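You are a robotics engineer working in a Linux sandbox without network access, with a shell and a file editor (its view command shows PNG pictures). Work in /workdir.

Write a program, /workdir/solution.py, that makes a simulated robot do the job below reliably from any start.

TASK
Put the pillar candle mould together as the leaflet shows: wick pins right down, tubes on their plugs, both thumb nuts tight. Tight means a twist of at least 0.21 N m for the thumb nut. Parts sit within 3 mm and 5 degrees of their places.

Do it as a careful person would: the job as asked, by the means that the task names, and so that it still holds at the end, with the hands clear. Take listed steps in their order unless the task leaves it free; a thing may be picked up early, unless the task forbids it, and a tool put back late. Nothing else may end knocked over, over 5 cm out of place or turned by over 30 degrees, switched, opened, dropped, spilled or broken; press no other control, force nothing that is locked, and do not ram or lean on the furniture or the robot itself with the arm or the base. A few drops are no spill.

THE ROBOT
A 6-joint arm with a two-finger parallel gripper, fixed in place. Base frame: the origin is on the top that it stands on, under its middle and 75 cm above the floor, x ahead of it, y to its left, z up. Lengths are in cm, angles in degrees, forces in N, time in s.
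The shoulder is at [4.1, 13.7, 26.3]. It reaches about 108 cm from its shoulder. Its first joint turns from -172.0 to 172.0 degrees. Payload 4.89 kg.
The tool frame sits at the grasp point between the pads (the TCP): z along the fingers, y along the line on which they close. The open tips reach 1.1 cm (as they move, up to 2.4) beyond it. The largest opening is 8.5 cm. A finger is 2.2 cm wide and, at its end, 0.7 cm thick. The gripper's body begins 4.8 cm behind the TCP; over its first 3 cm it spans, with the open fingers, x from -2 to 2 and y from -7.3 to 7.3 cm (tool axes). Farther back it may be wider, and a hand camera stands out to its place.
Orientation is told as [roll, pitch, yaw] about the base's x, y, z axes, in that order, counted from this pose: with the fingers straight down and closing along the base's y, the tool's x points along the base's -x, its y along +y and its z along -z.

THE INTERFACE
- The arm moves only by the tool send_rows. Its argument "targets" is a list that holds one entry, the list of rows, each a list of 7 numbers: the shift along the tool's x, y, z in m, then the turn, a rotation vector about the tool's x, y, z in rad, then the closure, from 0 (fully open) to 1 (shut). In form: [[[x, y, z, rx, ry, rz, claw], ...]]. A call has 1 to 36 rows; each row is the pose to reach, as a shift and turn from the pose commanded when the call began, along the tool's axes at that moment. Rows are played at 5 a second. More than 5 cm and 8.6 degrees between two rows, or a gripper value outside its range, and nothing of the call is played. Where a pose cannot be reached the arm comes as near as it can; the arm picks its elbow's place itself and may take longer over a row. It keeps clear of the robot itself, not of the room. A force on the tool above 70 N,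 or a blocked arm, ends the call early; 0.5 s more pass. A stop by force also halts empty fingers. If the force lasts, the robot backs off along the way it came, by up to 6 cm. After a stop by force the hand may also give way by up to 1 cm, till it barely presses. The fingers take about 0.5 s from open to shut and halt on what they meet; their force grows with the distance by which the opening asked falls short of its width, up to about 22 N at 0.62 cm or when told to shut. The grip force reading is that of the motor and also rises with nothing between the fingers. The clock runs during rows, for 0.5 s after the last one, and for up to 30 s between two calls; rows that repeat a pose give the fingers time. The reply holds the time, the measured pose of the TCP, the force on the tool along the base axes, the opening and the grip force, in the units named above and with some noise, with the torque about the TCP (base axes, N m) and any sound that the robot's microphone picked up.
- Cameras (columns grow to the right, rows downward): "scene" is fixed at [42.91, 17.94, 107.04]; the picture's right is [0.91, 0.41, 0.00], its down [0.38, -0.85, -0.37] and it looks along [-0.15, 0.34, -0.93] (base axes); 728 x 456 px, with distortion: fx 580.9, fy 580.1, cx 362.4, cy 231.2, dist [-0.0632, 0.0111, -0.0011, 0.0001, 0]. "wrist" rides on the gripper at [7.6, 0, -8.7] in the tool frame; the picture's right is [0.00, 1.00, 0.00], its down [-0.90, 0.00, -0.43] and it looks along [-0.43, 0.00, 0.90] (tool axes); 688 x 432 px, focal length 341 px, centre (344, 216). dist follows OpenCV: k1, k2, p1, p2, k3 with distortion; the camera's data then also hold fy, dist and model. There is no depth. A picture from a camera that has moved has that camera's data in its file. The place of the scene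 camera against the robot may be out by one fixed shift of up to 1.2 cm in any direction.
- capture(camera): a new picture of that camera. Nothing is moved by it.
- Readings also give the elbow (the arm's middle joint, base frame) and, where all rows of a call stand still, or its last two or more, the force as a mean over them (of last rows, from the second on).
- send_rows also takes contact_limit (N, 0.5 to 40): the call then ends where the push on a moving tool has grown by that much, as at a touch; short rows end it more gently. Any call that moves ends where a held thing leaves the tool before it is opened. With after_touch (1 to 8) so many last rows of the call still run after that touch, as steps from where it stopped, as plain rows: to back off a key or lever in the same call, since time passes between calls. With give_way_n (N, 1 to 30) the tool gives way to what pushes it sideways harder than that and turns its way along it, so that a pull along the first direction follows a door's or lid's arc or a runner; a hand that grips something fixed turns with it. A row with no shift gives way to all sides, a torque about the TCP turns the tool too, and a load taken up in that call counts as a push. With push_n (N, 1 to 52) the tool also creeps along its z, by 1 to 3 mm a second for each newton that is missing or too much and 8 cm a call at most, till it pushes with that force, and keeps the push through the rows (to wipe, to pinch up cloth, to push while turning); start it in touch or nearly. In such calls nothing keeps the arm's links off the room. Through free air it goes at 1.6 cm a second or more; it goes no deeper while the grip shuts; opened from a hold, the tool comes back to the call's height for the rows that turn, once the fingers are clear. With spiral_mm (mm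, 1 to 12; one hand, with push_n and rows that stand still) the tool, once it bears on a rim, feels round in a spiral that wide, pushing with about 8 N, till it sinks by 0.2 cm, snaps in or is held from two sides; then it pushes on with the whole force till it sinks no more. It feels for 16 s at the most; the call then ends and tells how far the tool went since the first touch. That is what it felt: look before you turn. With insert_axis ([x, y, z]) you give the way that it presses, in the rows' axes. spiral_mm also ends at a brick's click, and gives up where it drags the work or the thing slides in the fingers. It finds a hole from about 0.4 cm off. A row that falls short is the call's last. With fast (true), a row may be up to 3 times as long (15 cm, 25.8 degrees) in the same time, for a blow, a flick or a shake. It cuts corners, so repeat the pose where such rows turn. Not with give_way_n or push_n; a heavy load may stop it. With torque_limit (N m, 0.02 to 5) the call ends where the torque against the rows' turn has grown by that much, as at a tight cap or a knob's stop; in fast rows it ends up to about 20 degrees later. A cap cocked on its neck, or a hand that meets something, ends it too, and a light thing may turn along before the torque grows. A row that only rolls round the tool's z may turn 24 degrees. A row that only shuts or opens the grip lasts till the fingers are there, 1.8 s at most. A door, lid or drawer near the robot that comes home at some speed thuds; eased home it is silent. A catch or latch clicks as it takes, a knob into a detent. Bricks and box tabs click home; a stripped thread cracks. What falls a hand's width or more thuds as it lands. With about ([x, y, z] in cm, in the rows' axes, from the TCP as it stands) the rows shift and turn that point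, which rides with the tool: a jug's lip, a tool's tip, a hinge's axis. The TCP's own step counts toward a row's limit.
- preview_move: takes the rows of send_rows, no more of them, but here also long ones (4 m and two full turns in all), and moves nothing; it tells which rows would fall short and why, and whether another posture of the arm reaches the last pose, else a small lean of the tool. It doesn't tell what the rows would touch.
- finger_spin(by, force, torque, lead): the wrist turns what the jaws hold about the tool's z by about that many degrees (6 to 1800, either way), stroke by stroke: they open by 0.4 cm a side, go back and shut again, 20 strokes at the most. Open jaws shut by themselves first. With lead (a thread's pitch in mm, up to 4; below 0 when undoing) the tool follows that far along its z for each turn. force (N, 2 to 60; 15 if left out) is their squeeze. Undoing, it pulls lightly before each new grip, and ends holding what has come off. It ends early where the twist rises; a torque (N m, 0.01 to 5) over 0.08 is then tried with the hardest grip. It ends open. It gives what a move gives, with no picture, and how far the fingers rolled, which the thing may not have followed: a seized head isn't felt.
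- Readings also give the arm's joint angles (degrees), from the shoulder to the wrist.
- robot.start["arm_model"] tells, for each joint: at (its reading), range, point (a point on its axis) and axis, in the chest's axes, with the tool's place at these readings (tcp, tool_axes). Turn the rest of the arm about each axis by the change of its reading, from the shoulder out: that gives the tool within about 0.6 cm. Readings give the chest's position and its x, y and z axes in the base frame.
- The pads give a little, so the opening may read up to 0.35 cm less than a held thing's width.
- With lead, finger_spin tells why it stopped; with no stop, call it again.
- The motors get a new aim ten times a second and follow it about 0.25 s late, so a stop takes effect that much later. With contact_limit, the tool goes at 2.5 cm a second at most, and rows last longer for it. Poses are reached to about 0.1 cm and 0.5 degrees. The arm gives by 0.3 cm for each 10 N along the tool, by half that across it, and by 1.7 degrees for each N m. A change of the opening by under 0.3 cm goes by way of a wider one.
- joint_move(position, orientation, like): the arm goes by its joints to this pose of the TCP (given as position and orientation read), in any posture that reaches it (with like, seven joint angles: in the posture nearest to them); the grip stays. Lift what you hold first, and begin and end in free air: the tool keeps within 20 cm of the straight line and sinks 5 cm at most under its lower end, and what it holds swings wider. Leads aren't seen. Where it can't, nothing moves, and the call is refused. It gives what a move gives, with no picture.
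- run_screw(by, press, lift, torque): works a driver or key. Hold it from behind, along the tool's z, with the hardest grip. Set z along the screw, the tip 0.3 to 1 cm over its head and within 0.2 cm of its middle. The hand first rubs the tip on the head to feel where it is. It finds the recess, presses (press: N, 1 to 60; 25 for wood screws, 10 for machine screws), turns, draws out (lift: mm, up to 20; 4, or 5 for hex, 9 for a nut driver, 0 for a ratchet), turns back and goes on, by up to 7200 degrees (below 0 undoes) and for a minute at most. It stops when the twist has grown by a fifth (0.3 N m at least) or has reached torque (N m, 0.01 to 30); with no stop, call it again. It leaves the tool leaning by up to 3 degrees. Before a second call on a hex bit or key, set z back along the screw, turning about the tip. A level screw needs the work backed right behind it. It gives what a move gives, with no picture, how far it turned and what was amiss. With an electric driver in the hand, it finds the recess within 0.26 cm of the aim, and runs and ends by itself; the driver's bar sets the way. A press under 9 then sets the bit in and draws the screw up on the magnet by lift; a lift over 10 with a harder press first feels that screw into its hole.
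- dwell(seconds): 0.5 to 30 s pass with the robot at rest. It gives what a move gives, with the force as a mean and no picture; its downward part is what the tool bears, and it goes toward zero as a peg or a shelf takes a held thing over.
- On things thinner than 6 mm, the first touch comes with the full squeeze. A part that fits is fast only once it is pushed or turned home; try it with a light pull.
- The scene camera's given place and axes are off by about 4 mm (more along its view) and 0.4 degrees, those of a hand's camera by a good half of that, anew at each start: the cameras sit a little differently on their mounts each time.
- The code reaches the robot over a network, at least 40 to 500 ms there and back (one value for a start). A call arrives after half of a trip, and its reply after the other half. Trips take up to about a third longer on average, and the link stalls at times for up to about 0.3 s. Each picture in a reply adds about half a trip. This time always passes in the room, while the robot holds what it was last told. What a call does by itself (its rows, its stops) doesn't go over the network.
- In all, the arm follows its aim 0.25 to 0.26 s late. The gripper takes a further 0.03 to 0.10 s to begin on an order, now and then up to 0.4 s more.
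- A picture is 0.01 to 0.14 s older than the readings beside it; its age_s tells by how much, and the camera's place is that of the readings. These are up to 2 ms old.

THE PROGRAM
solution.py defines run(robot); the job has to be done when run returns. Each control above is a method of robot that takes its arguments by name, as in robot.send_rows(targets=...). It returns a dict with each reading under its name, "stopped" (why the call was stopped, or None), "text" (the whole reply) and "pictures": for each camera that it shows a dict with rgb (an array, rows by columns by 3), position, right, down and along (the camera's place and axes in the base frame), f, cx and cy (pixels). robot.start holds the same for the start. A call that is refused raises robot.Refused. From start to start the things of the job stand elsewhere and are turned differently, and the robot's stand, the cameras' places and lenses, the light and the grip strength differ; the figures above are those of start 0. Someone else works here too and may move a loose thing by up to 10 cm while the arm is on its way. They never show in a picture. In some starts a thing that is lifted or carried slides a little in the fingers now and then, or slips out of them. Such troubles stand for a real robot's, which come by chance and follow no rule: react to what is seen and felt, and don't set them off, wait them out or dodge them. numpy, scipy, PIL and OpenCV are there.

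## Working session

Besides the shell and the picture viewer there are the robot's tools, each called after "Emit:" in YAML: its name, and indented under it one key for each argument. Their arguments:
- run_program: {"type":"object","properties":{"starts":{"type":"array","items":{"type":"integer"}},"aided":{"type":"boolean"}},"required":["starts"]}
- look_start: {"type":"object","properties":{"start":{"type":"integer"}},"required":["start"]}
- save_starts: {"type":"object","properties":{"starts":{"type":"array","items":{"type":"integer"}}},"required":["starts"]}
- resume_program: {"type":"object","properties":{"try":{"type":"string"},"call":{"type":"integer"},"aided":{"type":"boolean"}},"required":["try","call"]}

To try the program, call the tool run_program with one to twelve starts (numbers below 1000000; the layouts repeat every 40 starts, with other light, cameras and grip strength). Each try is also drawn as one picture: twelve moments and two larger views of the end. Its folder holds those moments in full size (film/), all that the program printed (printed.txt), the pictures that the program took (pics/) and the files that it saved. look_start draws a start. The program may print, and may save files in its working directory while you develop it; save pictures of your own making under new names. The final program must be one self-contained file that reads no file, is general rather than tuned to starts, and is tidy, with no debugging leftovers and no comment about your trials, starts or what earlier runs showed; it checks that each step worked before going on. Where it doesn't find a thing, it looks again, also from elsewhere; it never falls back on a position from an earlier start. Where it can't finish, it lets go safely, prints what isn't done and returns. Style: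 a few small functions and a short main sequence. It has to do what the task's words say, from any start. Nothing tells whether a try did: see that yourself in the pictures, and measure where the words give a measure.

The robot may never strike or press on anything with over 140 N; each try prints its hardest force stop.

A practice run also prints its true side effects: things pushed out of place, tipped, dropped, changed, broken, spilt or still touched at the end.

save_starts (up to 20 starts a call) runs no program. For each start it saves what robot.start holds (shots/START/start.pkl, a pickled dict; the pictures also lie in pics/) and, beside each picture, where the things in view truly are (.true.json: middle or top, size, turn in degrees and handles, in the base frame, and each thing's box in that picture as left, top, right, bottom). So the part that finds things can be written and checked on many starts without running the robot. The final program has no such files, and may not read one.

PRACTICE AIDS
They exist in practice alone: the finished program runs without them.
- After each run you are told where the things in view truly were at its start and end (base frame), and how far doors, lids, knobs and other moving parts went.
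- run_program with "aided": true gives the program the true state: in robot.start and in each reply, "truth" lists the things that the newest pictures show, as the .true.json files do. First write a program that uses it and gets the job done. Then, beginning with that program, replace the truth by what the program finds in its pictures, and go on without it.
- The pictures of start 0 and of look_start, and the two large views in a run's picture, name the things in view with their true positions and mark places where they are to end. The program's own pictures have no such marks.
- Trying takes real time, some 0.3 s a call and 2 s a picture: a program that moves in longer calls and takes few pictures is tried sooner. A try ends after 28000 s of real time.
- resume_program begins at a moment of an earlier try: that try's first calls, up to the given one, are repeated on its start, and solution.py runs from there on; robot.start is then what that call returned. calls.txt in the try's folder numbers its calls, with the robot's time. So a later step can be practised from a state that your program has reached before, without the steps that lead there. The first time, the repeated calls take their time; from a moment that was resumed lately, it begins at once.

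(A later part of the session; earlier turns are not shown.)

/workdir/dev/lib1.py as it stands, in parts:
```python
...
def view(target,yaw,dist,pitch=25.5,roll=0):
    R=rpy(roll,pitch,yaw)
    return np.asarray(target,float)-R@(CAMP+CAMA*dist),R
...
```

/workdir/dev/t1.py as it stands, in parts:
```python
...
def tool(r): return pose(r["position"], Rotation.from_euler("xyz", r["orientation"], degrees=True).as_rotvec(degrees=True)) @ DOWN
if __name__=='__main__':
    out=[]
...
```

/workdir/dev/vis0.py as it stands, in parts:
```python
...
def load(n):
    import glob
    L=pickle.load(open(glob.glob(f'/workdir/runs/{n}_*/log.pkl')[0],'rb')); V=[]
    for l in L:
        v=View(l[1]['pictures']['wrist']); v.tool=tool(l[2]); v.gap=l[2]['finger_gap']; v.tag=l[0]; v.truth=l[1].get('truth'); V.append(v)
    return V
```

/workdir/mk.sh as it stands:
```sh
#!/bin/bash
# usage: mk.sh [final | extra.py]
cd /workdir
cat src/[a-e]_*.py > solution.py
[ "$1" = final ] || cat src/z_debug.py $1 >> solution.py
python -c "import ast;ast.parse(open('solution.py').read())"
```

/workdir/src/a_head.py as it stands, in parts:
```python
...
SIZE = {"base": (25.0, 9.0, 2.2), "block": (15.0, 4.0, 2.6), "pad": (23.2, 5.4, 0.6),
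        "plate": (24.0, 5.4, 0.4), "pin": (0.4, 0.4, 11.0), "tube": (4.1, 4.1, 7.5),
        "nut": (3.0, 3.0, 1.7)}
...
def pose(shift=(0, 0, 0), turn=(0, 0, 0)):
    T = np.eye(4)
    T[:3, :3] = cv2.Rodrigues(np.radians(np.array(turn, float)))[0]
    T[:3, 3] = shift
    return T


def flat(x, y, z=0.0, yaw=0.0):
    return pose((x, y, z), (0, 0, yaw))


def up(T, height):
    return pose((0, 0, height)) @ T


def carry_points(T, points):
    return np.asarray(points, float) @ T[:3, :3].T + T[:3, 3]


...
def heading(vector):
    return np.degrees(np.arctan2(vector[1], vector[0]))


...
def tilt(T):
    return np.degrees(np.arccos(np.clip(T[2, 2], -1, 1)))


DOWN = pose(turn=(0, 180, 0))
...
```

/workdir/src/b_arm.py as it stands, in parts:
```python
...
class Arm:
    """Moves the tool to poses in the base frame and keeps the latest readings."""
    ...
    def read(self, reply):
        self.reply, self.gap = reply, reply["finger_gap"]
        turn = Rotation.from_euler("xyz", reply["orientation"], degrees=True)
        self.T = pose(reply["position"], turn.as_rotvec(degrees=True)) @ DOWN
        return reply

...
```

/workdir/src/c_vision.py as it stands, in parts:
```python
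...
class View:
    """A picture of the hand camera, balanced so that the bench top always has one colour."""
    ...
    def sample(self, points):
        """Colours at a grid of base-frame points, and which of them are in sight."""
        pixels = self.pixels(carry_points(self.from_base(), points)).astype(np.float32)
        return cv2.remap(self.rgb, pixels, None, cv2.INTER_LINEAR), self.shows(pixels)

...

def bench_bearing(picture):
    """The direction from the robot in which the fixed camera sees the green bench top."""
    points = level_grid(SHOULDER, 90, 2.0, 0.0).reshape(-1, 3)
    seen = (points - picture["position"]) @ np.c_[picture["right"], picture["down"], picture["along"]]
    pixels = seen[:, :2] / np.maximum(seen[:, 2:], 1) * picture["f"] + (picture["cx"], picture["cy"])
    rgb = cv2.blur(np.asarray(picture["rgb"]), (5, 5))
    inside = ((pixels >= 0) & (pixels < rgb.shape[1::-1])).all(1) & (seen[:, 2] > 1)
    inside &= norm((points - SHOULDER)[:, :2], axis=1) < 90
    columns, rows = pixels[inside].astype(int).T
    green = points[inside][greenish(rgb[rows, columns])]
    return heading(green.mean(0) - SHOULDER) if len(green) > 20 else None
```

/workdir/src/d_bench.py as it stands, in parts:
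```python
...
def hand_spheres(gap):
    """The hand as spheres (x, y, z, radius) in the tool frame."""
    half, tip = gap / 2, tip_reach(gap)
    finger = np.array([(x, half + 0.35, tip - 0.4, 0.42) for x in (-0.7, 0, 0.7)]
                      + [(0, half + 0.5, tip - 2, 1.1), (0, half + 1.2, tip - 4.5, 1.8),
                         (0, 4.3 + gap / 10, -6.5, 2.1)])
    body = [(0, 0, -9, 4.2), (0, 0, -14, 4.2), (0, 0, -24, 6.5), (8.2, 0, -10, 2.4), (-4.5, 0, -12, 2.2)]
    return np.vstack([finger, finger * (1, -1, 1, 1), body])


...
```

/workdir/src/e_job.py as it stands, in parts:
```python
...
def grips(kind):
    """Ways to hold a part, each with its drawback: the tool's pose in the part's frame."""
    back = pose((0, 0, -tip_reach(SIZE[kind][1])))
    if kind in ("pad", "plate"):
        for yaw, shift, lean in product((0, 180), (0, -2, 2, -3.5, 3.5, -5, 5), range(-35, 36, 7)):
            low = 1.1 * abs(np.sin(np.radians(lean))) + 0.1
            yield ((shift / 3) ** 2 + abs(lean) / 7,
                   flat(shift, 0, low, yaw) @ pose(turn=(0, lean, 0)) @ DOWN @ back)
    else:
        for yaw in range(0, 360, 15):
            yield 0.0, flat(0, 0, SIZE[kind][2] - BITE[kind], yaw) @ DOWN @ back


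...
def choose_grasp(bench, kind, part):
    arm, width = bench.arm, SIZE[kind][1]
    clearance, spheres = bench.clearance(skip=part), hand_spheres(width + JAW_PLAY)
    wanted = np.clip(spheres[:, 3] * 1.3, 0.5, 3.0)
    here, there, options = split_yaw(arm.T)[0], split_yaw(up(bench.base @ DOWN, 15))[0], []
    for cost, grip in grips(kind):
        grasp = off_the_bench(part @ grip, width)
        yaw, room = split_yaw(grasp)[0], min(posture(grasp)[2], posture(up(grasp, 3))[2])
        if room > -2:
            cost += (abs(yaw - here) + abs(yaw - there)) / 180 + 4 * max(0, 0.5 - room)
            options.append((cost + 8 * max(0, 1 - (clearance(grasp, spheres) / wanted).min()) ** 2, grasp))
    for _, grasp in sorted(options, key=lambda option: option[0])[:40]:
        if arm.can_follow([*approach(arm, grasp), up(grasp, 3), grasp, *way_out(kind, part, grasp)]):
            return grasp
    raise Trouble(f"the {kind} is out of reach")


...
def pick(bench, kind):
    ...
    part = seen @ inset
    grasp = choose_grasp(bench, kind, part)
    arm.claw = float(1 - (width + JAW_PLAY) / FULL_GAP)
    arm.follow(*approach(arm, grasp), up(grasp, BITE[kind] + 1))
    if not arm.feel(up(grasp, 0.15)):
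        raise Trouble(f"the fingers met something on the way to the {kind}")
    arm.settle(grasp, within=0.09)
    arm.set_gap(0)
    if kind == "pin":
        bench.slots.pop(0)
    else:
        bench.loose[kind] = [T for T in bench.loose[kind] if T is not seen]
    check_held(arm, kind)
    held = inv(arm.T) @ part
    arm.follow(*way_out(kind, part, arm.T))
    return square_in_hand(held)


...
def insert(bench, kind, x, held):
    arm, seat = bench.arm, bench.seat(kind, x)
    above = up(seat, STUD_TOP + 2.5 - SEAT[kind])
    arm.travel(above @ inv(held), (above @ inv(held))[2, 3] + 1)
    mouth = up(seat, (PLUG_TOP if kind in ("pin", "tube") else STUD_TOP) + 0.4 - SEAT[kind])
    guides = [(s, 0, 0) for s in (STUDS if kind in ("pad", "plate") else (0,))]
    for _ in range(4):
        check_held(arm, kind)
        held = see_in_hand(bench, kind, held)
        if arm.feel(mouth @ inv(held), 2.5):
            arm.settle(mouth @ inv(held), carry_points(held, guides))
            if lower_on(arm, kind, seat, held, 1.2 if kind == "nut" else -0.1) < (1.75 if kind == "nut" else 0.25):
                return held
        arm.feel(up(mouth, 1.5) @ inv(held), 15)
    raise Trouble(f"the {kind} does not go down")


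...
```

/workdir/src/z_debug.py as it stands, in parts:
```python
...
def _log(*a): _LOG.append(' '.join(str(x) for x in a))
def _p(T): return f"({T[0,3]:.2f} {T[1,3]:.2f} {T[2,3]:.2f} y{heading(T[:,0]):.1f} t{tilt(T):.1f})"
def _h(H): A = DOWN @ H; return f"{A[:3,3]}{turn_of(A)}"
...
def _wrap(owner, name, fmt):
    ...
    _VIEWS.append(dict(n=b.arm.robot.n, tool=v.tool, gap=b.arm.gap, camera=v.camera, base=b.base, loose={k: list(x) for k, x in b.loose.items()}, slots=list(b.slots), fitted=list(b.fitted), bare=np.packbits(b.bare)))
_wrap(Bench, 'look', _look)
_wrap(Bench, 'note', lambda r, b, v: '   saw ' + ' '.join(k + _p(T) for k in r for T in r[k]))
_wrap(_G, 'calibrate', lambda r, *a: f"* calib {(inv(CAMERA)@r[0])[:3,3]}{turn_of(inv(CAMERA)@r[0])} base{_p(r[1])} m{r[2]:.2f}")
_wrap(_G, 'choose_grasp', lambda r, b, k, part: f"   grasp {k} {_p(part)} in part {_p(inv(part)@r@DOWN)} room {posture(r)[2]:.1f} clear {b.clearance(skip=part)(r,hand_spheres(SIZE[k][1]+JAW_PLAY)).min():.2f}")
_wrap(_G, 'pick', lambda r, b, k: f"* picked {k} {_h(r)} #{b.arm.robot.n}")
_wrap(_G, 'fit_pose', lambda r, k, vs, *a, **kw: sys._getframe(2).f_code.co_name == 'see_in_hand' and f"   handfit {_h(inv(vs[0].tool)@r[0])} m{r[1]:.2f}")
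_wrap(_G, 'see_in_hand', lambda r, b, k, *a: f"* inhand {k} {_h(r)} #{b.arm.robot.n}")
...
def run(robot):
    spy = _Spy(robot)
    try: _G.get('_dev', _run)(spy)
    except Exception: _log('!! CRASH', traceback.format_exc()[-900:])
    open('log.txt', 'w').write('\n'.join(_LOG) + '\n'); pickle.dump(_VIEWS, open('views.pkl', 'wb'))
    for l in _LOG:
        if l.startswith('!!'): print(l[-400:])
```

View /workdir/runs/010_start6/film.png

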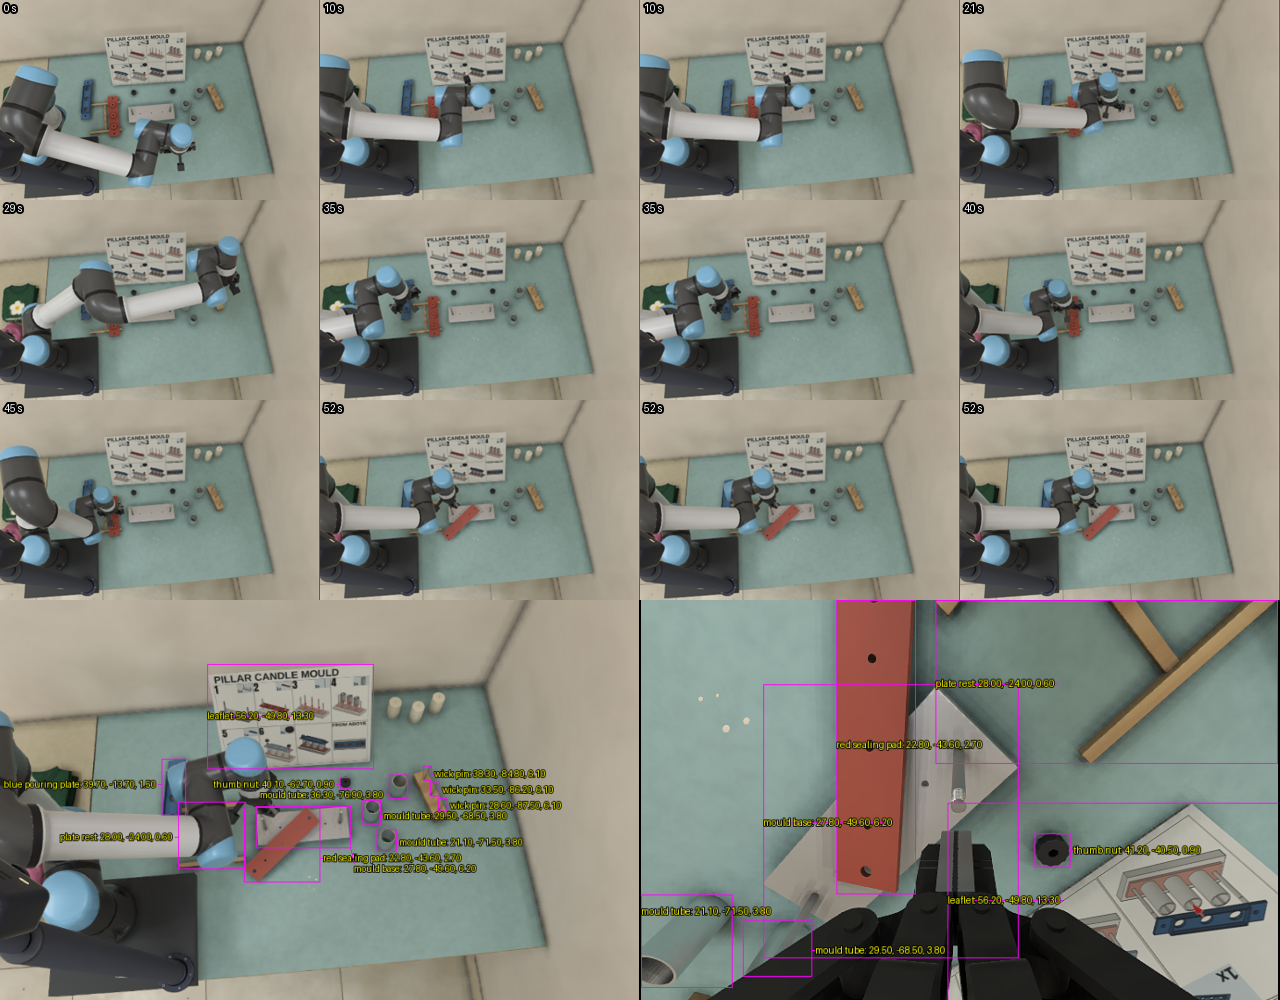

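```bash
cd /workdir && python - <<'E'
p='src/e_job.py'; s=open(p).read()
old=s[s.index('        for yaw, shift, lean in product'):s.index('    else:\n        for yaw in range(0, 360, 15)')]
new='''        for yaw, shift, lean in product((0, 180), (0, -2, 2, -3.5, 3.5, -5, 5), range(-35, 36, 7)):
            for aside, low in ((0, 0.1), (0, -1.0), (0.3, -1.0), (-0.3, -1.0)):
                yield ((shift / 3) ** 2 + abs(lean) / 7 + abs(aside) + 3 * (low > 0),
                       flat(shift, aside, low, yaw) @ pose(turn=(0, lean, 0)) @ DOWN @ back)
'''
s=s.replace(old,new)
open(p,'w').write(s)
p='src/z_debug.py'; s=open(p).read()
s=s.replace("_wrap(Bench, 'look', _look)","""_wrap(Bench, 'look', _look)
_MOVES = []
_send = Arm.send
def _send2(a, poses, **o):
    T0 = a.T; r = _send(a, poses, **o); _MOVES.append((a.robot.n, T0, poses[-1], a.T, o, r['stopped'])); return r
_send2.__code__ = _send2.__code__.replace(co_name='send'); Arm.send = _send2""").replace("pickle.dump(_VIEWS, open('views.pkl', 'wb'))","pickle.dump(_VIEWS, open('views.pkl', 'wb')); pickle.dump(_MOVES, open('moves.pkl', 'wb'))")
open(p,'w').write(s)
E
./mk.sh
```

```text
(no output)
```

Emit:
run_program:
  starts: [6,12]
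  aided: true

```text
start 6: the program ran to its end; ended at 262 s after 123 calls; force stops 0; side effects: pm pin2 is still touched; picture: runs/011_start6/film.png
truly, at the start (base frame, cm): red sealing pad middle [28.1, -28.8, 1.9], turned 1.0 degrees; blue pouring plate middle [39.7, -13.7, 1.5], turned 177.0 degrees; wick pin middle [28.6, -87.5, 6.1], turned -75.0 degrees; mould tube middle [21.1, -71.5, 3.8], turned -124.0 degrees; wick pin middle [33.5, -86.2, 6.1], turned -75.0 degrees; mould tube middle [29.5, -68.5, 3.8], turned 36.0 degrees; wick pin middle [38.3, -84.8, 6.1], turned -75.0 degrees; mould tube middle [36.3, -76.9, 3.8], turned 10.0 degrees; thumb nut middle [41.2, -40.5, 0.9], turned -21.0 degrees; thumb nut middle [40.1, -62.7, 0.9], turned -7.0 degrees; mould base middle [27.8, -49.6, 6.2], turned -90.0 degrees
truly, at the end (base frame, cm): red sealing pad middle [27.8, -49.6, 2.9], turned -90.0 degrees; blue pouring plate middle [39.7, -13.7, 1.5], turned 176.0 degrees; mould tube middle [21.1, -71.5, 3.8], turned -124.0 degrees; wick pin middle [27.8, -49.8, 6.1], turned -30.0 degrees; mould tube middle [29.5, -68.5, 3.8], turned 36.0 degrees; wick pin middle [27.8, -55.9, 7.8], turned -76.0 degrees; mould tube middle [36.3, -76.9, 3.8], turned 10.0 degrees; thumb nut middle [40.1, -62.7, 0.9], turned -7.0 degrees; mould base middle [27.8, -49.6, 6.2], turned -90.0 degrees; leaflet middle [56.2, -49.8, 13.3], turned -91.0 degrees; pin block middle [33.5, -85.8, 1.3], turned -73.0 degrees; plate rest middle [28.0, -24.0, 0.6], turned -89.0 degrees; ivory pillar candle middle [61.8, -79.6, 3.4], turned -90.0 degrees
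   try: _G.get('_dev', _run)(spy)
         ~~~~~~~~~~~~~~~~~~~~^^^^^
  File "solution.py", line 816, in run
    fit_part(bench, kind, x)
    ~~~~~~~~^^^^^^^^^^^^^^^^
  File "solution.py", line 804, in fit_part
    held = insert(bench, kind, x, pick(bench, kind))
  File "solution.py", line 788, in insert
    raise Trouble(f"the {kind} does not go down")
<run_path>.Trouble: the pin does not go down

start 12: the program ran to its end; ended at 48 s after 22 calls; force stops 1, the hardest at 70 N; side effects: pm seal is still touched; picture: runs/011_start12/film.png
truly, at the start (base frame, cm): red sealing pad middle [5.7, 34.5, 1.9], turned 139.0 degrees; blue pouring plate middle [-13.0, 25.2, 0.7], turned -1.0 degrees; wick pin middle [39.0, 80.8, 6.1], turned 31.0 degrees; mould tube middle [47.1, 52.4, 3.8], turned -48.0 degrees; wick pin middle [36.4, 85.1, 6.1], turned 31.0 degrees; mould tube middle [34.9, 74.6, 3.8], turned 77.0 degrees; wick pin middle [33.9, 89.4, 6.1], turned 31.0 degrees; mould tube middle [35.4, 62.6, 3.8], turned 22.0 degrees; thumb nut middle [12.6, 58.2, 0.9], turned -152.0 degrees; thumb nut middle [18.3, 66.1, 0.9], turned -1.0 degrees; leaflet middle [-2.5, 72.3, 13.3], turned 44.0 degrees; mould base middle [19.0, 51.2, 6.2], turned 45.0 degrees; plate rest middle [2.6, 31.0, 0.6], turned 49.0 degrees
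truly, at the end (base frame, cm): red sealing pad middle [5.7, 34.6, 1.8], turned 139.0 degrees; blue pouring plate middle [-13.0, 25.2, 0.7], turned -1.0 degrees; wick pin middle [39.0, 80.8, 6.1], turned 31.0 degrees; mould tube middle [47.1, 52.4, 3.8], turned -48.0 degrees; wick pin middle [36.4, 85.1, 6.1], turned 31.0 degrees; mould tube middle [34.9, 74.6, 3.8], turned 77.0 degrees; wick pin middle [33.9, 89.4, 6.1], turned 31.0 degrees; mould tube middle [35.4, 62.6, 3.8], turned 22.0 degrees; thumb nut middle [12.6, 58.2, 0.9], turned -152.0 degrees; thumb nut middle [18.3, 66.1, 0.9], turned -1.0 degrees; plate rest middle [2.7, 31.1, 0.6], turned 49.0 degrees; mould base middle [19.0, 51.2, 6.2], turned 45.0 degrees; leaflet middle [-2.5, 72.3, 13.3], turned 44.0 degrees
!! TROUBLE in pick the pad is not in the fingers
 pick(bench, kind))
                                  ~~~~^^^^^^^^^^^^^
  File "solution.py", line 851, in w
    try: r = f(*a, **k)
             ~^^^^^^^^^
  File "solution.py", line 736, in pick
    check_held(arm, kind)
    ~~~~~~~~~~^^^^^^^^^^^
  File "solution.py", line 751, in check_held
    raise Trouble(f"the {kind} is not in the fingers")
<run_path>.Trouble: the pad is not in the fingers
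```

```bash
cd /workdir && cut -c1-330 runs/011_start12/log.txt | sed -n '/#17 /,/CRASH/p'; echo; cut -c1-200 runs/011_start6/log.txt | sed -n '/#19 /,/#26/p';  echo; cut -c1-170 runs/011_start6/log.txt | sed -n '/#45 /,/#110/p' | sed 's/<fit_part//; s/ Tq \[[^]]*\]//' | grep -v "can_follow\|taken\|grasp"
```

```text
  #17 follow<pick<fit_part 40.7 [9.42, 31.21, 9.67] [-1.9, 0.3, 138.6] F [0.6, -0.7, 0.0] Tq [-0.02, 0.02, 0.01] gap 8.51 mF[0.12, 0.24, -0.07]
  #18 look<find_again<pick taken
   saw pad(5.76 34.55 1.28 y138.5 t0.2)
  #19 can_follow<choose_grasp<pick every row is in reach
   grasp pad (5.76 34.55 1.28 y138.5 t0.2) in part (0.00 0.00 2.13 y0.0 t0.0) room 8.4 clear 0.51
  #20 follow<pick<fit_part 44.5 [5.72, 34.55, 5.75] [0.1, 0.1, 138.6] F [-0.2, 0.4, 0.9] Tq [-0.05, 0.0, 0.02] gap 6.62 mF[0.13, 0.11, -0.13]
  #21 feel<pick<fit_part 46.5 [5.82, 34.52, 3.56] [0.1, 0.1, 138.6] F [0.7, -0.3, 1.0] Tq [-0.02, 0.0, -0.01] gap 6.62
  #22 set_gap<pick<fit_part 48.0 [5.8, 34.55, 4.11] [0.2, 0.0, 138.4] F [0.0, -0.4, 0.6] Tq [0.02, 0.0, 0.01] gap 3.49 mF[-0.4, -1.14, 8.73] stops so far: 1, the hardest at 70 N stopped in row 4: the force on the tool passed its limit at 70 N (the readings are from after the stop); the commanded pose is now the measured one
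    TRUE pad [5.7, 34.6, 1.9] y 139.0 t 0 [1.2, 2.5]
    TRUE rest [2.7, 31.1, 0.6] y 49.0 t 0 [0.0, 1.2]
!! TROUBLE in pick the pad is not in the fingers
!! CRASH Traceback (most recent call last):

  #19 can_follow<choose_grasp<pick every row is in reach
   grasp pad (28.08 -28.77 1.30 y1.3 t0.5) in part (0.00 0.00 2.13 y0.0 t0.0) room 7.6 clear 0.59
  #20 follow<pick<fit_part 43.4 [28.22, -28.83, 5.86] [0.7, 0.3, 1.5] F [0.1, -1.0, -0.2] Tq [-0.01, 0.0, 0.0] gap 6.61 mF[0.73, -0.11, 0.05]
  #21 feel<pick<fit_part 45.4 [27.95, -28.81, 3.44] [0.3, 0.3, 1.0] F [-0.1, -0.7, 0.7] Tq [-0.02, 0.02, 0.04] gap 6.61
  #22 settle<pick<fit_part 46.4 [28.12, -28.72, 3.45] [0.3, 0.4, 1.0] F [1.1, 0.2, 0.6] Tq [0.01, 0.02, 0.05] gap 6.61
  #23 set_gap<pick<fit_part 48.0 [28.1, -28.76, 3.47] [0.3, -0.1, 0.9] F [-0.4, 0.6, -0.8] Tq [0.01, 0.0, -0.02] gap 5.37 mF[-0.04, 0.16, 0.44]
    TRUE pad [28.1, -28.7, 1.9] y 1.0 t 0 [1.2, 2.5]
    TRUE plate [39.7, -13.7, 1.5] y 176.0 t 18 [0.0, 2.9]
  #24 follow<pick<fit_part 49.4 [28.07, -28.86, 6.53] [0.3, -0.2, 1.0] F [0.6, -0.1, -0.9] Tq [-0.04, 0.0, 0.0] gap 5.37 mF[0.31, 0.06, -1.28]
    TRUE pad [28.1, -28.8, 4.9] y 1.0 t 0 [4.3, 5.6]
* picked pad [-0.03  0.   -2.17][0.   0.23 0.  ] #24
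  #25 follow<travel<insert 54.6 [27.76, -49.52, 16.94] [-0.3, -0.4, -89.8] F [0.2, 0.0, -1.4] Tq [-0.01, -0.02, -0.01] gap 5.37 mF[-0.07, -0.25, -1.09]
    TRUE pad [27.8, -49.5, 15.3] y -89.0 t 1 [14.6, 16.1]
  #26 look<see_in_hand<insert taken

  #45 follow<pick 93.0 [28.59, -86.0, 17.82] [-0.3, -0.1, -134.8] F [0.2, 0.4, -0.5] gap 8.5 mF[0.06, -0.34, 0.08]
   saw block(33.61 -86.08 -0.00 y15.2 t0.0) tube(21.16 -71.43 -0.00 y0.0 t0.0)
  #48 follow<pick 95.3 [28.9, -87.66, 15.14] [0.1, 0.0, -134.8] F [-0.7, 0.4, 0.9] gap 1.67 mF[-0.14, -0.15, -0.22]
  #49 feel<pick 98.3 [28.66, -87.3, 10.5] [0.1, 0.0, -134.8] F [-0.1, 1.0, 1.1] gap 1.67
  #50 settle<pick 99.3 [28.77, -87.32, 10.4] [0.1, 0.0, -134.8] F [0.3, 0.3, 0.2] gap 1.67
  #51 set_gap<pick 101.3 [28.79, -87.33, 10.4] [-0.1, 0.4, -134.8] F [-0.2, -0.2, 0.5] gap 0.4 mF[0.45, 0.01, 0.2]
  #52 follow<pick 102.7 [28.77, -87.39, 13.3] [-0.2, 0.4, -134.8] F [0.4, 0.1, 0.2] gap 0.4 mF[0.08, 0.15, 0.07]
    TRUE pin [28.6, -87.5, 9.0] y -75.0 t 1 [3.5, 14.5]
    TRUE pin [33.4, -86.2, 6.1] y -74.0 t 1 [0.6, 11.6]
    TRUE pin [38.2, -84.9, 6.1] y -74.0 t 2 [0.6, 11.6]
    TRUE block [33.5, -86.1, 1.3] y -75.0 t 0 [0.0, 2.6]
* picked pin [ 0.11  0.   -9.8 ][ 0.  -0.4  0. ] #52
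  #53 follow<travel<insert 107.7 [27.91, -43.29, 24.75] [-0.4, 0.4, -90.3] F [-0.3, 1.4, 0.7] gap 0.4 mF[-0.08, -0.1, -0.54]
    TRUE pin [27.9, -43.5, 20.5] y -13.0 t 1 [15.0, 26.0]
* inhand pin [ 0.11  0.   -9.8 ][ 0.  -0.4  0. ] #54
  #55 feel<insert 113.4 [27.82, -43.42, 13.54] [0.1, 0.4, -90.3] F [-1.1, 0.5, 0.4] gap 0.4
    TRUE pin [27.8, -43.6, 9.3] y -13.0 t 1 [3.8, 14.8]
  #56 settle<insert 114.3 [27.9, -43.41, 13.7] [0.1, 0.4, -90.3] F [-0.9, 0.1, -0.4] gap 0.4
    TRUE pin [27.9, -43.6, 9.4] y -13.0 t 1 [3.9, 14.9]
  #57 settle<insert 115.3 [27.79, -43.39, 13.71] [0.1, 0.4, -90.3] F [1.5, -0.5, -0.1] gap 0.4
    TRUE pin [27.8, -43.6, 9.4] y -13.0 t 1 [3.9, 14.9]
  #58 creep<lower_on<insert 121.9 [27.81, -43.37, 10.39] [0.1, 0.4, -90.3] F [-0.7, 1.6, 3.7] gap 0.4 mF[-0.1, -0.04, 0.59]
    TRUE pin [27.8, -43.5, 6.1] y -13.0 t 2 [0.6, 11.6]
  #59 creep<lower_on<insert 123.1 [27.81, -43.37, 10.39] [0.1, 0.4, -90.3] F [0.1, 0.2, 4.1] gap 0.4 mF[-0.13, 0.64, 3.72]
* left -0.01
  #60 set_gap<release 124.7 [27.81, -43.38, 10.26] [0.1, 0.4, -90.3] F [-0.9, 0.0, -0.5] gap 1.62 mF[0.09, -0.01, 0.34]
    TRUE pin [27.7, -43.6, 6.1] y -13.0 t 3 [0.6, 11.6]
  #61 follow<release 126.5 [27.82, -43.33, 19.96] [0.1, 0.4, -90.3] F [0.8, 0.5, 0.0] gap 1.62 mF[0.35, -0.02, 0.21]
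  #63 set_gap<pick 128.4 [27.82, -43.29, 20.04] [0.1, 0.4, -90.3] F [0.2, 0.0, 0.8] gap 8.53 mF[0.12, 0.24, -0.11]
  #65 follow<pick 132.9 [33.62, -85.08, 17.96] [0.3, 0.2, -134.7] F [-0.3, 0.3, -0.3] gap 8.53 mF[0.05, -0.15, 0.23]
   saw block(33.55 -86.11 -0.00 y15.4 t0.0) tube(36.33 -76.88 0.00 y-0.0 t0.0) tube(29.57 -68.49 -0.00 y0.0 t0.0) tube(21.12 -71.41 -0.00 y0.0 t0.0)
  #68 follow<pick 134.8 [33.42, -86.04, 15.03] [-0.1, -0.1, -134.7] F [-1.2, -0.1, -0.7] gap 1.59 mF[-0.16, -0.15, -0.2]
  #69 feel<pick 137.5 [33.41, -86.34, 10.62] [0.0, -0.1, -134.7] F [-0.4, 0.2, 0.2] gap 1.59
  #70 settle<pick 138.5 [33.59, -86.0, 10.37] [-0.1, -0.1, -134.7] F [-0.7, -1.0, 0.1] gap 1.59
  #71 settle<pick 139.5 [33.6, -86.18, 10.4] [0.0, -0.1, -134.7] F [-0.3, 0.3, 0.5] gap 1.59
  #72 set_gap<pick 141.1 [33.6, -86.17, 10.39] [-0.1, -0.1, -134.7] F [-1.0, 0.6, 0.1] gap 0.41 mF[0.09, 0.22, -0.08]
    TRUE pin [33.5, -86.2, 6.1] y -74.0 t 1 [0.6, 11.6]
    TRUE pin [38.3, -84.9, 6.1] y -74.0 t 2 [0.6, 11.6]
    TRUE block [33.5, -86.1, 1.3] y -74.0 t 0 [0.0, 2.6]
  #73 follow<pick 142.5 [33.43, -86.0, 13.43] [0.0, -0.1, -134.7] F [-0.1, 0.3, 0.4] gap 0.41 mF[-0.11, 0.16, -0.14]
    TRUE pin [33.3, -86.1, 9.2] y -74.0 t 1 [3.6, 14.7]
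    TRUE pin [38.2, -84.8, 6.1] y -75.0 t 2 [0.6, 11.6]
    TRUE block [33.5, -86.0, 1.3] y -75.0 t 0 [0.0, 2.6]
* picked pin [-0.02  0.   -9.79][0.  0.1 0. ] #73
  #74 follow<travel<insert 147.1 [27.7, -49.84, 24.65] [0.2, -0.2, -90.0] F [0.0, 0.1, 0.0] gap 0.41 mF[-0.33, -0.1, -0.03]
    TRUE pin [27.7, -50.0, 20.4] y -30.0 t 1 [14.9, 25.9]
* inhand pin [-0.02  0.   -9.79][0.  0.1 0. ] #75
  #76 feel<insert 152.6 [27.84, -49.56, 13.67] [0.2, -0.2, -90.0] F [0.9, 0.9, 0.0] gap 0.41
    TRUE pin [27.8, -49.7, 9.4] y -30.0 t 1 [3.9, 14.9]
  #77 settle<insert 153.6 [27.71, -49.56, 13.75] [-0.3, -0.1, -90.0] F [-0.4, -1.2, -0.1] gap 0.41
    TRUE pin [27.7, -49.7, 9.5] y -30.0 t 1 [4.0, 15.0]
  #78 settle<insert 154.6 [27.85, -49.66, 13.68] [-0.3, -0.1, -90.0] F [-0.4, -0.2, 0.8] gap 0.41
    TRUE pin [27.8, -49.8, 9.4] y -30.0 t 1 [3.9, 14.9]
  #79 creep<lower_on<insert 161.2 [27.87, -49.64, 10.4] [-0.3, -0.1, -90.0] F [0.0, 0.9, 1.8] gap 0.41 mF[-0.04, 0.18, 1.06]
    TRUE pin [27.8, -49.7, 6.1] y -30.0 t 2 [0.6, 11.6]
  #80 creep<lower_on<insert 162.4 [27.87, -49.66, 10.4] [-0.3, -0.1, -90.0] F [-1.2, 1.1, 5.6] gap 0.41 mF[-0.37, 0.76, 4.42]
    TRUE pin [27.8, -49.8, 6.1] y -30.0 t 2 [0.6, 11.6]
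* left 0.01
  #81 set_gap<release 164.4 [27.87, -49.65, 10.4] [-0.3, -0.1, -90.0] F [-0.7, 0.4, 0.0] gap 1.59 mF[-0.1, -0.26, 0.1]
  #82 follow<release 166.2 [27.85, -49.58, 19.96] [-0.3, -0.1, -90.0] F [0.1, -0.9, 0.0] gap 1.59 mF[-0.1, 0.09, 0.17]
  #84 set_gap<pick 168.1 [27.85, -49.59, 19.95] [-0.3, -0.1, -90.0] F [0.0, 0.5, -0.1] gap 8.5 mF[-0.01, 0.07, -0.01]
  #86 follow<pick 172.2 [37.97, -83.83, 17.74] [0.3, 0.2, -89.5] F [-1.1, 1.0, -0.3] gap 8.5 mF[0.11, -0.15, 0.16]
   saw block(33.52 -85.98 -0.00 y15.3 t0.0) tube(36.32 -76.84 0.00 y-0.0 t0.0)
  #89 follow<pick 174.0 [38.58, -84.77, 15.07] [-0.1, 0.0, -89.8] F [0.0, -0.4, 0.0] gap 1.63 mF[-0.07, -0.2, -0.33]
  #90 feel<pick 177.0 [38.16, -84.68, 10.63] [-0.1, 0.0, -89.8] F [0.8, 0.8, -1.0] gap 1.63
  #91 settle<pick 178.0 [38.38, -84.62, 10.43] [-0.1, 0.0, -89.8] F [1.2, 0.0, 0.6] gap 1.63
  #92 set_gap<pick 179.6 [38.37, -84.62, 10.43] [-0.2, 0.0, -89.8] F [-0.3, -0.6, 1.5] gap 0.41 mF[-0.15, -0.05, 0.4]
    TRUE pin [38.4, -84.8, 6.1] y -75.0 t 1 [0.6, 11.6]
  #93 follow<pick 181.0 [38.41, -84.67, 13.36] [-0.1, -0.1, -89.8] F [-0.2, -0.3, 2.3] gap 0.41 mF[0.03, -0.2, 1.28]
    TRUE pin [38.4, -84.9, 6.1] y -76.0 t 2 [0.6, 11.6]
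* picked pin [ 0.04  0.   -9.83][ 0. -0.  0.] #93
  #94 follow<travel<insert 185.2 [27.61, -55.73, 24.69] [-0.1, 0.0, -89.8] F [0.6, 0.4, 0.0] gap 0.41 mF[-0.05, 0.03, -0.47]
    TRUE pin [27.6, -55.9, 17.4] y -76.0 t 2 [11.9, 22.9]
    TRUE block [33.5, -85.8, 1.3] y -73.0 t 0 [0.0, 2.6]
* inhand pin [ 0.04  0.   -9.83][ 0. -0.  0.] #95
  #96 feel<insert 190.7 [27.89, -55.77, 13.67] [0.3, 0.0, -90.3] F [0.0, -0.4, 0.3] gap 0.41
    TRUE pin [27.8, -56.0, 6.4] y -76.0 t 2 [0.9, 11.9]
  #97 settle<insert 191.7 [27.77, -55.75, 13.78] [0.4, 0.0, -90.3] F [1.1, 0.6, 0.6] gap 0.41
    TRUE pin [27.8, -56.0, 6.5] y -76.0 t 2 [1.0, 12.0]
  #98 settle<insert 192.7 [27.72, -55.76, 13.76] [-0.1, 0.0, -90.3] F [1.0, 0.3, 0.1] gap 0.41
    TRUE pin [27.7, -56.0, 6.5] y -76.0 t 2 [1.0, 12.0]
  #99 settle<insert 193.7 [27.79, -55.77, 13.74] [-0.2, 0.0, -90.3] F [-0.3, 0.7, -0.4] gap 0.41
  #100 creep<lower_on<insert 200.3 [27.86, -55.82, 13.35] [-0.1, 0.0, -90.3] F [0.2, 0.7, 2.2] gap 0.41 mF[-0.06, 0.26, 3.59]
    TRUE pin [27.8, -56.0, 6.1] y -76.0 t 2 [0.6, 11.6]
  #101 creep<lower_on<insert 206.2 [27.82, -55.79, 13.34] [-0.1, 0.0, -90.3] F [1.1, -0.4, 3.5] gap 0.41 mF[-0.14, -0.1, 3.88]
* left 2.91
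  #102 feel<insert 208.0 [27.78, -55.72, 15.12] [-0.1, 0.0, -90.3] F [-0.5, 1.0, 0.7] gap 0.41
    TRUE pin [27.8, -55.9, 7.9] y -76.0 t 2 [2.4, 13.4]
* inhand pin [ 0.04  0.   -9.83][ 0. -0.  0.] #103
  #104 feel<insert 209.7 [27.69, -55.81, 13.73] [-0.1, 0.1, -89.8] F [0.5, 0.2, -0.3] gap 0.41
    TRUE pin [27.7, -56.0, 6.4] y -76.0 t 2 [0.9, 12.0]
  #105 settle<insert 210.7 [27.79, -55.82, 13.7] [-0.2, 0.1, -89.8] F [0.2, 0.9, -0.3] gap 0.41
  #106 settle<insert 211.7 [27.9, -55.75, 13.7] [-0.2, -0.1, -89.8] F [-0.3, -0.7, -0.2] gap 0.41
    TRUE pin [27.9, -55.9, 6.4] y -76.0 t 2 [0.9, 12.0]
  #107 settle<insert 212.7 [27.79, -55.73, 13.8] [-0.1, 0.0, -89.8] F [0.1, -0.6, 0.4] gap 0.41
    TRUE pin [27.8, -55.9, 6.5] y -76.0 t 2 [1.0, 12.0]
  #108 creep<lower_on<insert 219.4 [27.79, -55.76, 13.35] [-0.2, 0.0, -89.8] F [-0.3, 0.1, 3.5] gap 0.41 mF[-0.06, 0.14, 3.58]
  #109 creep<lower_on<insert 225.4 [27.83, -55.77, 13.35] [-0.1, 0.0, -89.8] F [0.6, 0.7, 5.6] gap 0.41 mF[-0.02, -0.14, 3.89]
* left 2.92
  #110 feel<insert 227.2 [27.81, -55.74, 15.21] [-0.1, 0.0, -90.3] F [-0.2, -0.2, 0.2] gap 0.41
```

```bash
cd /workdir && python - <<'E'
import cv2,numpy as np
ims=[cv2.resize(cv2.imread(f'runs/011_start6/pics/{n:03d}_wrist.png')[130:432,244:444],None,fx=2.2,fy=2.2,interpolation=cv2.INTER_CUBIC) for n in (54,75,95,103)]
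cv2.imwrite('v.png',np.hstack(ims))
import pickle
M=pickle.load(open('runs/011_start6/moves.pkl','rb'))
E=[(n,(T[:3,3]-G[:3,3]),np.linalg.norm(G[:3,3]-T0[:3,3])) for n,T0,G,T,o,st in M if 'push_n' not in o and not st and np.linalg.norm(G[:3,3]-T0[:3,3])>0.001]
e=np.array([x[1] for x in E]); print(e.std(0), [np.corrcoef(e[1:,k],e[:-1,k])[0,1] for k in range(3)])
for lo,hi in((0,.15),(.15,.3),(.3,1),(1,5),(5,100)):
    s=np.array([x[1] for x in E if lo<x[2]<=hi]); print(lo,hi,len(s),np.sqrt((s**2).mean(0)) if len(s) else '')
E
```

```text
[ WARN:0@0.010] global loadsave.cpp:275 findDecoder imread_('runs/011_start6/pics/054_wrist.png'): can't open/read file: check file path/integrity
Traceback (most recent call last):
  File "<stdin>", line 2, in <module>
TypeError: 'NoneType' object is not subscriptable
```

View /workdir/v.png

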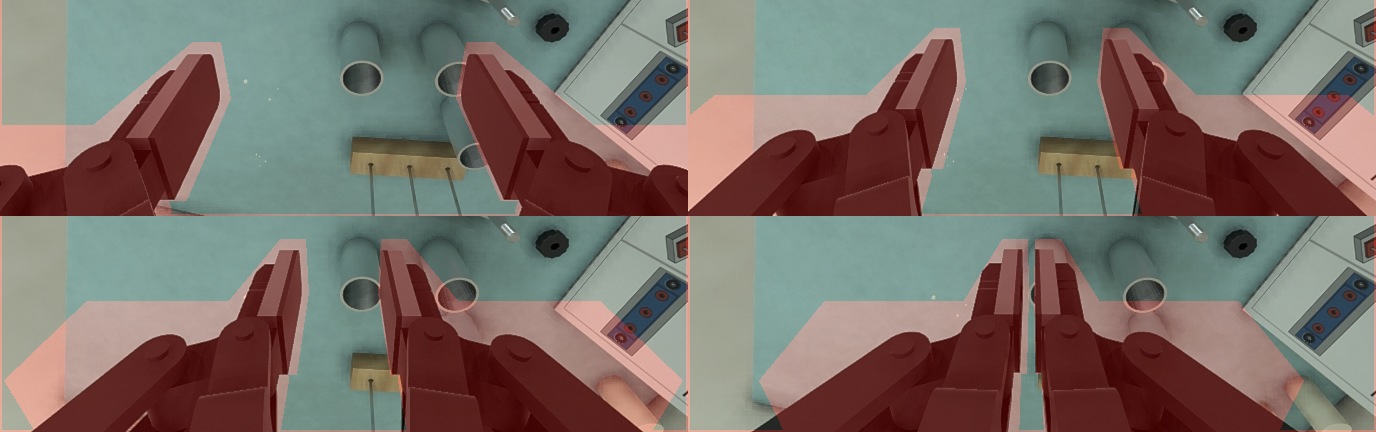

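```bash
cd /workdir && ls runs/011_start6/pics | head -80 | tr '\n' ' '; cat runs/011_start6/printed.txt | head -5; df -h /workdir | tail -1
```

```text
000_scene.json 000_scene.png 000_wrist.json 000_wrist.png 002_wrist.json 002_wrist.png 005_wrist.json 005_wrist.png 007_wrist.json 007_wrist.png 010_wrist.json 010_wrist.png 012_wrist.json 012_wrist.png 015_wrist.json 015_wrist.png 018_wrist.json 018_wrist.png 023_wrist.json 023_wrist.png 033_wrist.json 033_wrist.png 053_wrist.json 053_wrist.png 058_wrist.json 058_wrist.png 068_wrist.json 068_wrist.png 078_wrist.json 078_wrist.png 083_wrist.json 083_wrist.png 094_wrist.json 094_wrist.png 103_wrist.json 103_wrist.png 108_wrist.json 108_wrist.png 117_wrist.json 117_wrist.png 126_wrist.json 126_wrist.png 136_wrist.json 136_wrist.png 144_wrist.json 144_wrist.png    try: _G.get('_dev', _run)(spy)
         ~~~~~~~~~~~~~~~~~~~~^^^^^
  File "solution.py", line 816, in run
    fit_part(bench, kind, x)
    ~~~~~~~~^^^^^^^^^^^^^^^^
/dev/vda        252G  1.7G   80G   3% /
```

```bash
cd /workdir && cat > dev/rl.py <<'E'
import pickle,glob,json,os,sys,re
exec(''.join(open(f).read() for f in sorted(glob.glob('/workdir/src/[a-y]_*.py'))))
np.set_printoptions(precision=2,suppress=True,linewidth=170)
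def rundir(r): return glob.glob(f'/workdir/runs/{r}' if '_' in r else f'/workdir/runs/{r}_*')[0]
def load(r):
    d=rundir(r); V=pickle.load(open(d+'/views.pkl','rb'))
    fs=sorted(glob.glob(d+'/pics/*_wrist.png'),key=lambda f:int(os.path.basename(f).split('_')[0]))
    fs=fs[len(fs)-len(V):]
    for v,f in zip(V,fs): v['file']=f
    return {v['n']:v for v in V}
def view_of(v,balance=None):
    j=json.load(open(v['file'][:-4]+'.json')); j['rgb']=cv2.imread(v['file'])[...,::-1]
    return View(j,v['tool'],v['gap'],v['camera'],balance)
def P(T): return f"({T[0,3]:.2f} {T[1,3]:.2f} {T[2,3]:.2f} y{heading(T[:,0]):.1f} t{tilt(T):.1f})"
def mont(ims,cols,out='/workdir/v.png'):
    ims=list(ims)
    while len(ims)%cols: ims.append(ims[0]*0)
    cv2.imwrite(out,np.vstack([np.hstack(ims[i:i+cols]) for i in range(0,len(ims),cols)]))
def pic(v,scale=1.0,box=None):
    im=cv2.imread(v['file'])
    if box: im=im[box[1]:box[3],box[0]:box[2]]
    im=cv2.resize(im,None,fx=scale,fy=scale,interpolation=cv2.INTER_AREA if scale<1 else cv2.INTER_CUBIC)
    cv2.putText(im,str(v['n']),(5,15),0,0.5,(0,0,255),1); return im
if __name__=='__main__':
    # rl.py RUN cols scale [box=l,t,r,b] callnos...
    V=load(sys.argv[1]); a=sys.argv[4:]; box=None
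    if a and ',' in a[0]: box=[int(x) for x in a.pop(0).split(',')]
    mont([pic(V[int(n)],float(sys.argv[3]),box) for n in a or V],int(sys.argv[2]))
E
cat runs/011_start6/pics/002_wrist.json | head -c 600; python dev/rl.py 011_start6 4 2 244,130,444,432 54 75 95 103; python - <<'E'
import pickle,numpy as np
M=pickle.load(open('runs/011_start6/moves.pkl','rb'))
E=[(n,(T[:3,3]-G[:3,3]),np.linalg.norm(G[:3,3]-T0[:3,3])) for n,T0,G,T,o,st in M if 'push_n' not in o and not st and np.linalg.norm(G[:3,3]-T0[:3,3])>0.001]
e=np.array([x[1] for x in E]); print(e.std(0), [np.corrcoef(e[1:,k],e[:-1,k])[0,1] for k in range(3)])
for lo,hi in((0,.15),(.15,.3),(.3,1),(1,5),(5,100)):
    s=np.array([x[1] for x in E if lo<x[2]<=hi]); print(lo,hi,len(s),np.sqrt((s**2).mean(0)) if len(s) else '')
E
```

```text
{"position": [26.17, -34.14, 42.82], "right": [0.8571, 0.5151, 0.0015], "down": [0.4909, -0.8175, 0.3011], "along": [0.1563, -0.2573, -0.9536], "f": 340.7, "cx": 344.0, "cy": 216.0, "age_s": 0.09}[0.09979728 0.09814201 0.09817155] [np.float64(-0.26454626700559125), np.float64(-0.6263832500151822), np.float64(-0.2239576232204591)]
0 0.15 18 [0.04713295 0.04314789 0.05571573]
0.15 0.3 7 [0.04570885 0.04787977 0.03712686]
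0.3 1 1 [0.03925301 0.11423621 0.03733284]
1 5 20 [0.10816185 0.10509049 0.10821579]
5 100 21 [0.13450351 0.13127721 0.13168123]
```

View /workdir/v.png

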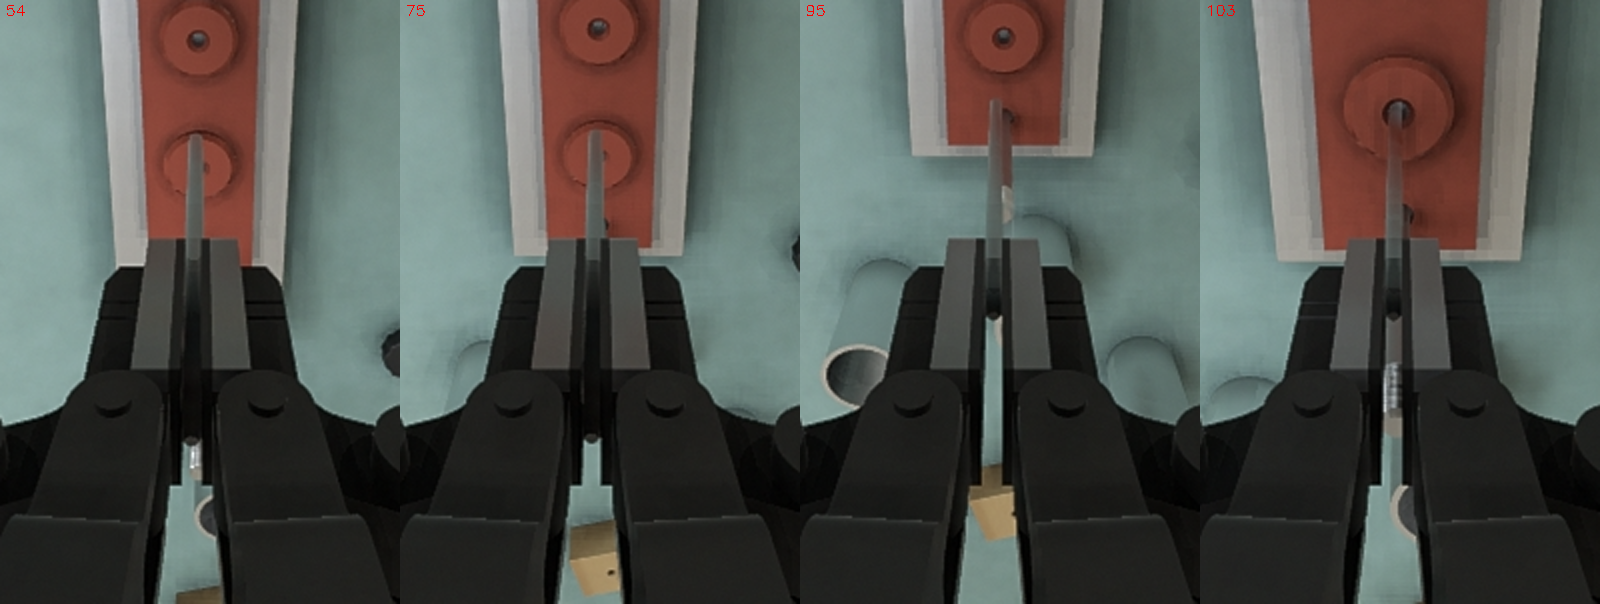

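```bash
cd /workdir && python - <<'E'
exec(open('dev/rl.py').read().split("if __name__")[0])
V=load('011_start6')
for n in (54,75,95,103):
    v=view_of(V[n]); z=np.arange(3,-3,-0.15)
    pts=np.stack(np.broadcast_arrays(0*z[:,None],np.array([-0.05,0,0.05])[None],z[:,None]),-1)
    rgb,_=v.sample(carry_points(v.tool,pts)); print(n,' '.join(f"{a:.1f}:{b:.0f}" for a,b in zip(z,rgb.mean((1,2)))))
E
python - <<'E'
p='/workdir/src/d_bench.py'; s=open(p).read()
old=s[s.index('    finger = np.array([(x, half'):s.index('    body = [')]
new='''    finger = np.array([(x, half + 0.33, tip - 0.35, 0.37) for x in (-0.75, 0, 0.75)]
                      + [(x, half + 0.6, tip - 1.7, 0.7) for x in (-0.6, 0.6)]
                      + [(0, half + 1.2, tip - 4.5, 1.8), (0, 4.3 + gap / 10, -6.5, 2.1)])
'''
open(p,'w').write(s.replace(old,new))
p='/workdir/src/e_job.py'; s=open(p).read()
s=s.replace('''            for aside, low in ((0, 0.1), (0, -1.0), (0.3, -1.0), (-0.3, -1.0)):
                yield ((shift / 3) ** 2 + abs(lean) / 7 + abs(aside) + 3 * (low > 0),
                       flat(shift, aside, low, yaw) @ pose(turn=(0, lean, 0)) @ DOWN @ back)
''','''            for aside in (0, 0.25, -0.25):
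                yield ((shift / 3) ** 2 + abs(lean) / 7 + abs(aside),
                       flat(shift, aside, -0.6, yaw) @ pose(turn=(0, lean, 0)) @ DOWN @ back)
''')
open(p,'w').write(s)
E
```

```text
54 3.0:43 2.9:41 2.7:40 2.6:36 2.4:34 2.3:30 2.1:28 2.0:26 1.8:24 1.7:21 1.5:19 1.4:15 1.2:14 1.1:14 0.9:13 0.8:13 0.6:13 0.5:14 0.3:14 0.2:14 0.0:15 -0.1:14 -0.3:12 -0.4:10 -0.6:9 -0.7:10 -0.9:10 -1.0:9 -1.2:10 -1.3:10 -1.5:42 -1.6:139 -1.8:145 -1.9:133 -2.1:119 -2.2:110 -2.4:111 -2.5:121 -2.7:126 -2.8:122
75 3.0:38 2.9:38 2.7:34 2.6:30 2.4:28 2.3:26 2.1:24 2.0:21 1.8:19 1.7:17 1.5:14 1.4:13 1.2:13 1.1:13 0.9:13 0.8:12 0.6:12 0.5:11 0.3:12 0.2:12 0.0:12 -0.1:12 -0.3:11 -0.4:9 -0.6:9 -0.7:10 -0.9:9 -1.0:8 -1.2:7 -1.3:12 -1.5:56 -1.6:124 -1.8:126 -1.9:125 -2.1:124 -2.2:117 -2.4:115 -2.5:105 -2.7:87 -2.8:57
95 3.0:42 2.9:40 2.7:40 2.6:40 2.4:40 2.3:37 2.1:24 2.0:25 1.8:19 1.7:14 1.5:11 1.4:29 1.2:81 1.1:124 0.9:127 0.8:127 0.6:127 0.5:127 0.3:128 0.2:128 0.0:128 -0.1:126 -0.3:126 -0.4:128 -0.6:128 -0.7:127 -0.9:126 -1.0:123 -1.2:120 -1.3:119 -1.5:112 -1.6:104 -1.8:97 -1.9:57 -2.1:66 -2.2:74 -2.4:121 -2.5:124 -2.7:122 -2.8:118
103 3.0:45 2.9:43 2.7:43 2.6:42 2.4:42 2.3:39 2.1:25 2.0:26 1.8:21 1.7:14 1.5:11 1.4:29 1.2:52 1.1:78 0.9:77 0.8:77 0.6:76 0.5:77 0.3:76 0.2:75 0.0:115 -0.1:113 -0.3:100 -0.4:86 -0.6:96 -0.7:104 -0.9:82 -1.0:94 -1.2:113 -1.3:113 -1.5:108 -1.6:106 -1.8:107 -1.9:107 -2.1:108 -2.2:110 -2.4:137 -2.5:136 -2.7:139 -2.8:137
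```

```bash
cd /workdir && python - <<'E'
p='/workdir/src/e_job.py'; s=open(p).read()
s=s.replace('''    if kind == "pin":
        return held
''','''    if kind == "pin":
        slid = pin_top(view) + SIZE["pin"][2] - held[2, 3]
        return up(held, slid) if slid > 0.3 else held
''')
s=s.replace("wanted = np.clip(spheres[:, 3] * 1.3, 0.5, 3.0)","wanted = np.clip(spheres[:, 3] * 1.3, 0.4, 3.0)")
s=s.replace('(1.75 if kind == "nut" else 0.25)','{"nut": 1.75, "pin": 0.6}.get(kind, 0.25)')
open(p,'w').write(s)
p='/workdir/src/c_vision.py'; s=open(p).read()
s=s.replace('''def bench_bearing(''','''def pin_top(view):
    """The tool z of a held pin's top: between the pads the pin shows as a dark band."""
    z = np.arange(1.9, -3, -0.05)
    line = np.stack(np.broadcast_arrays(0.0, np.array([[-0.05, 0, 0.05]]), z[:, None]), axis=-1)
    bright = view.sample(carry_points(view.tool, line))[0].mean((1, 2)) > 45
    return z[np.argmax(bright) if bright.any() else -1] + 0.35


def bench_bearing(''')
open(p,'w').write(s)
E
./mk.sh
```

```text
(no output)
```

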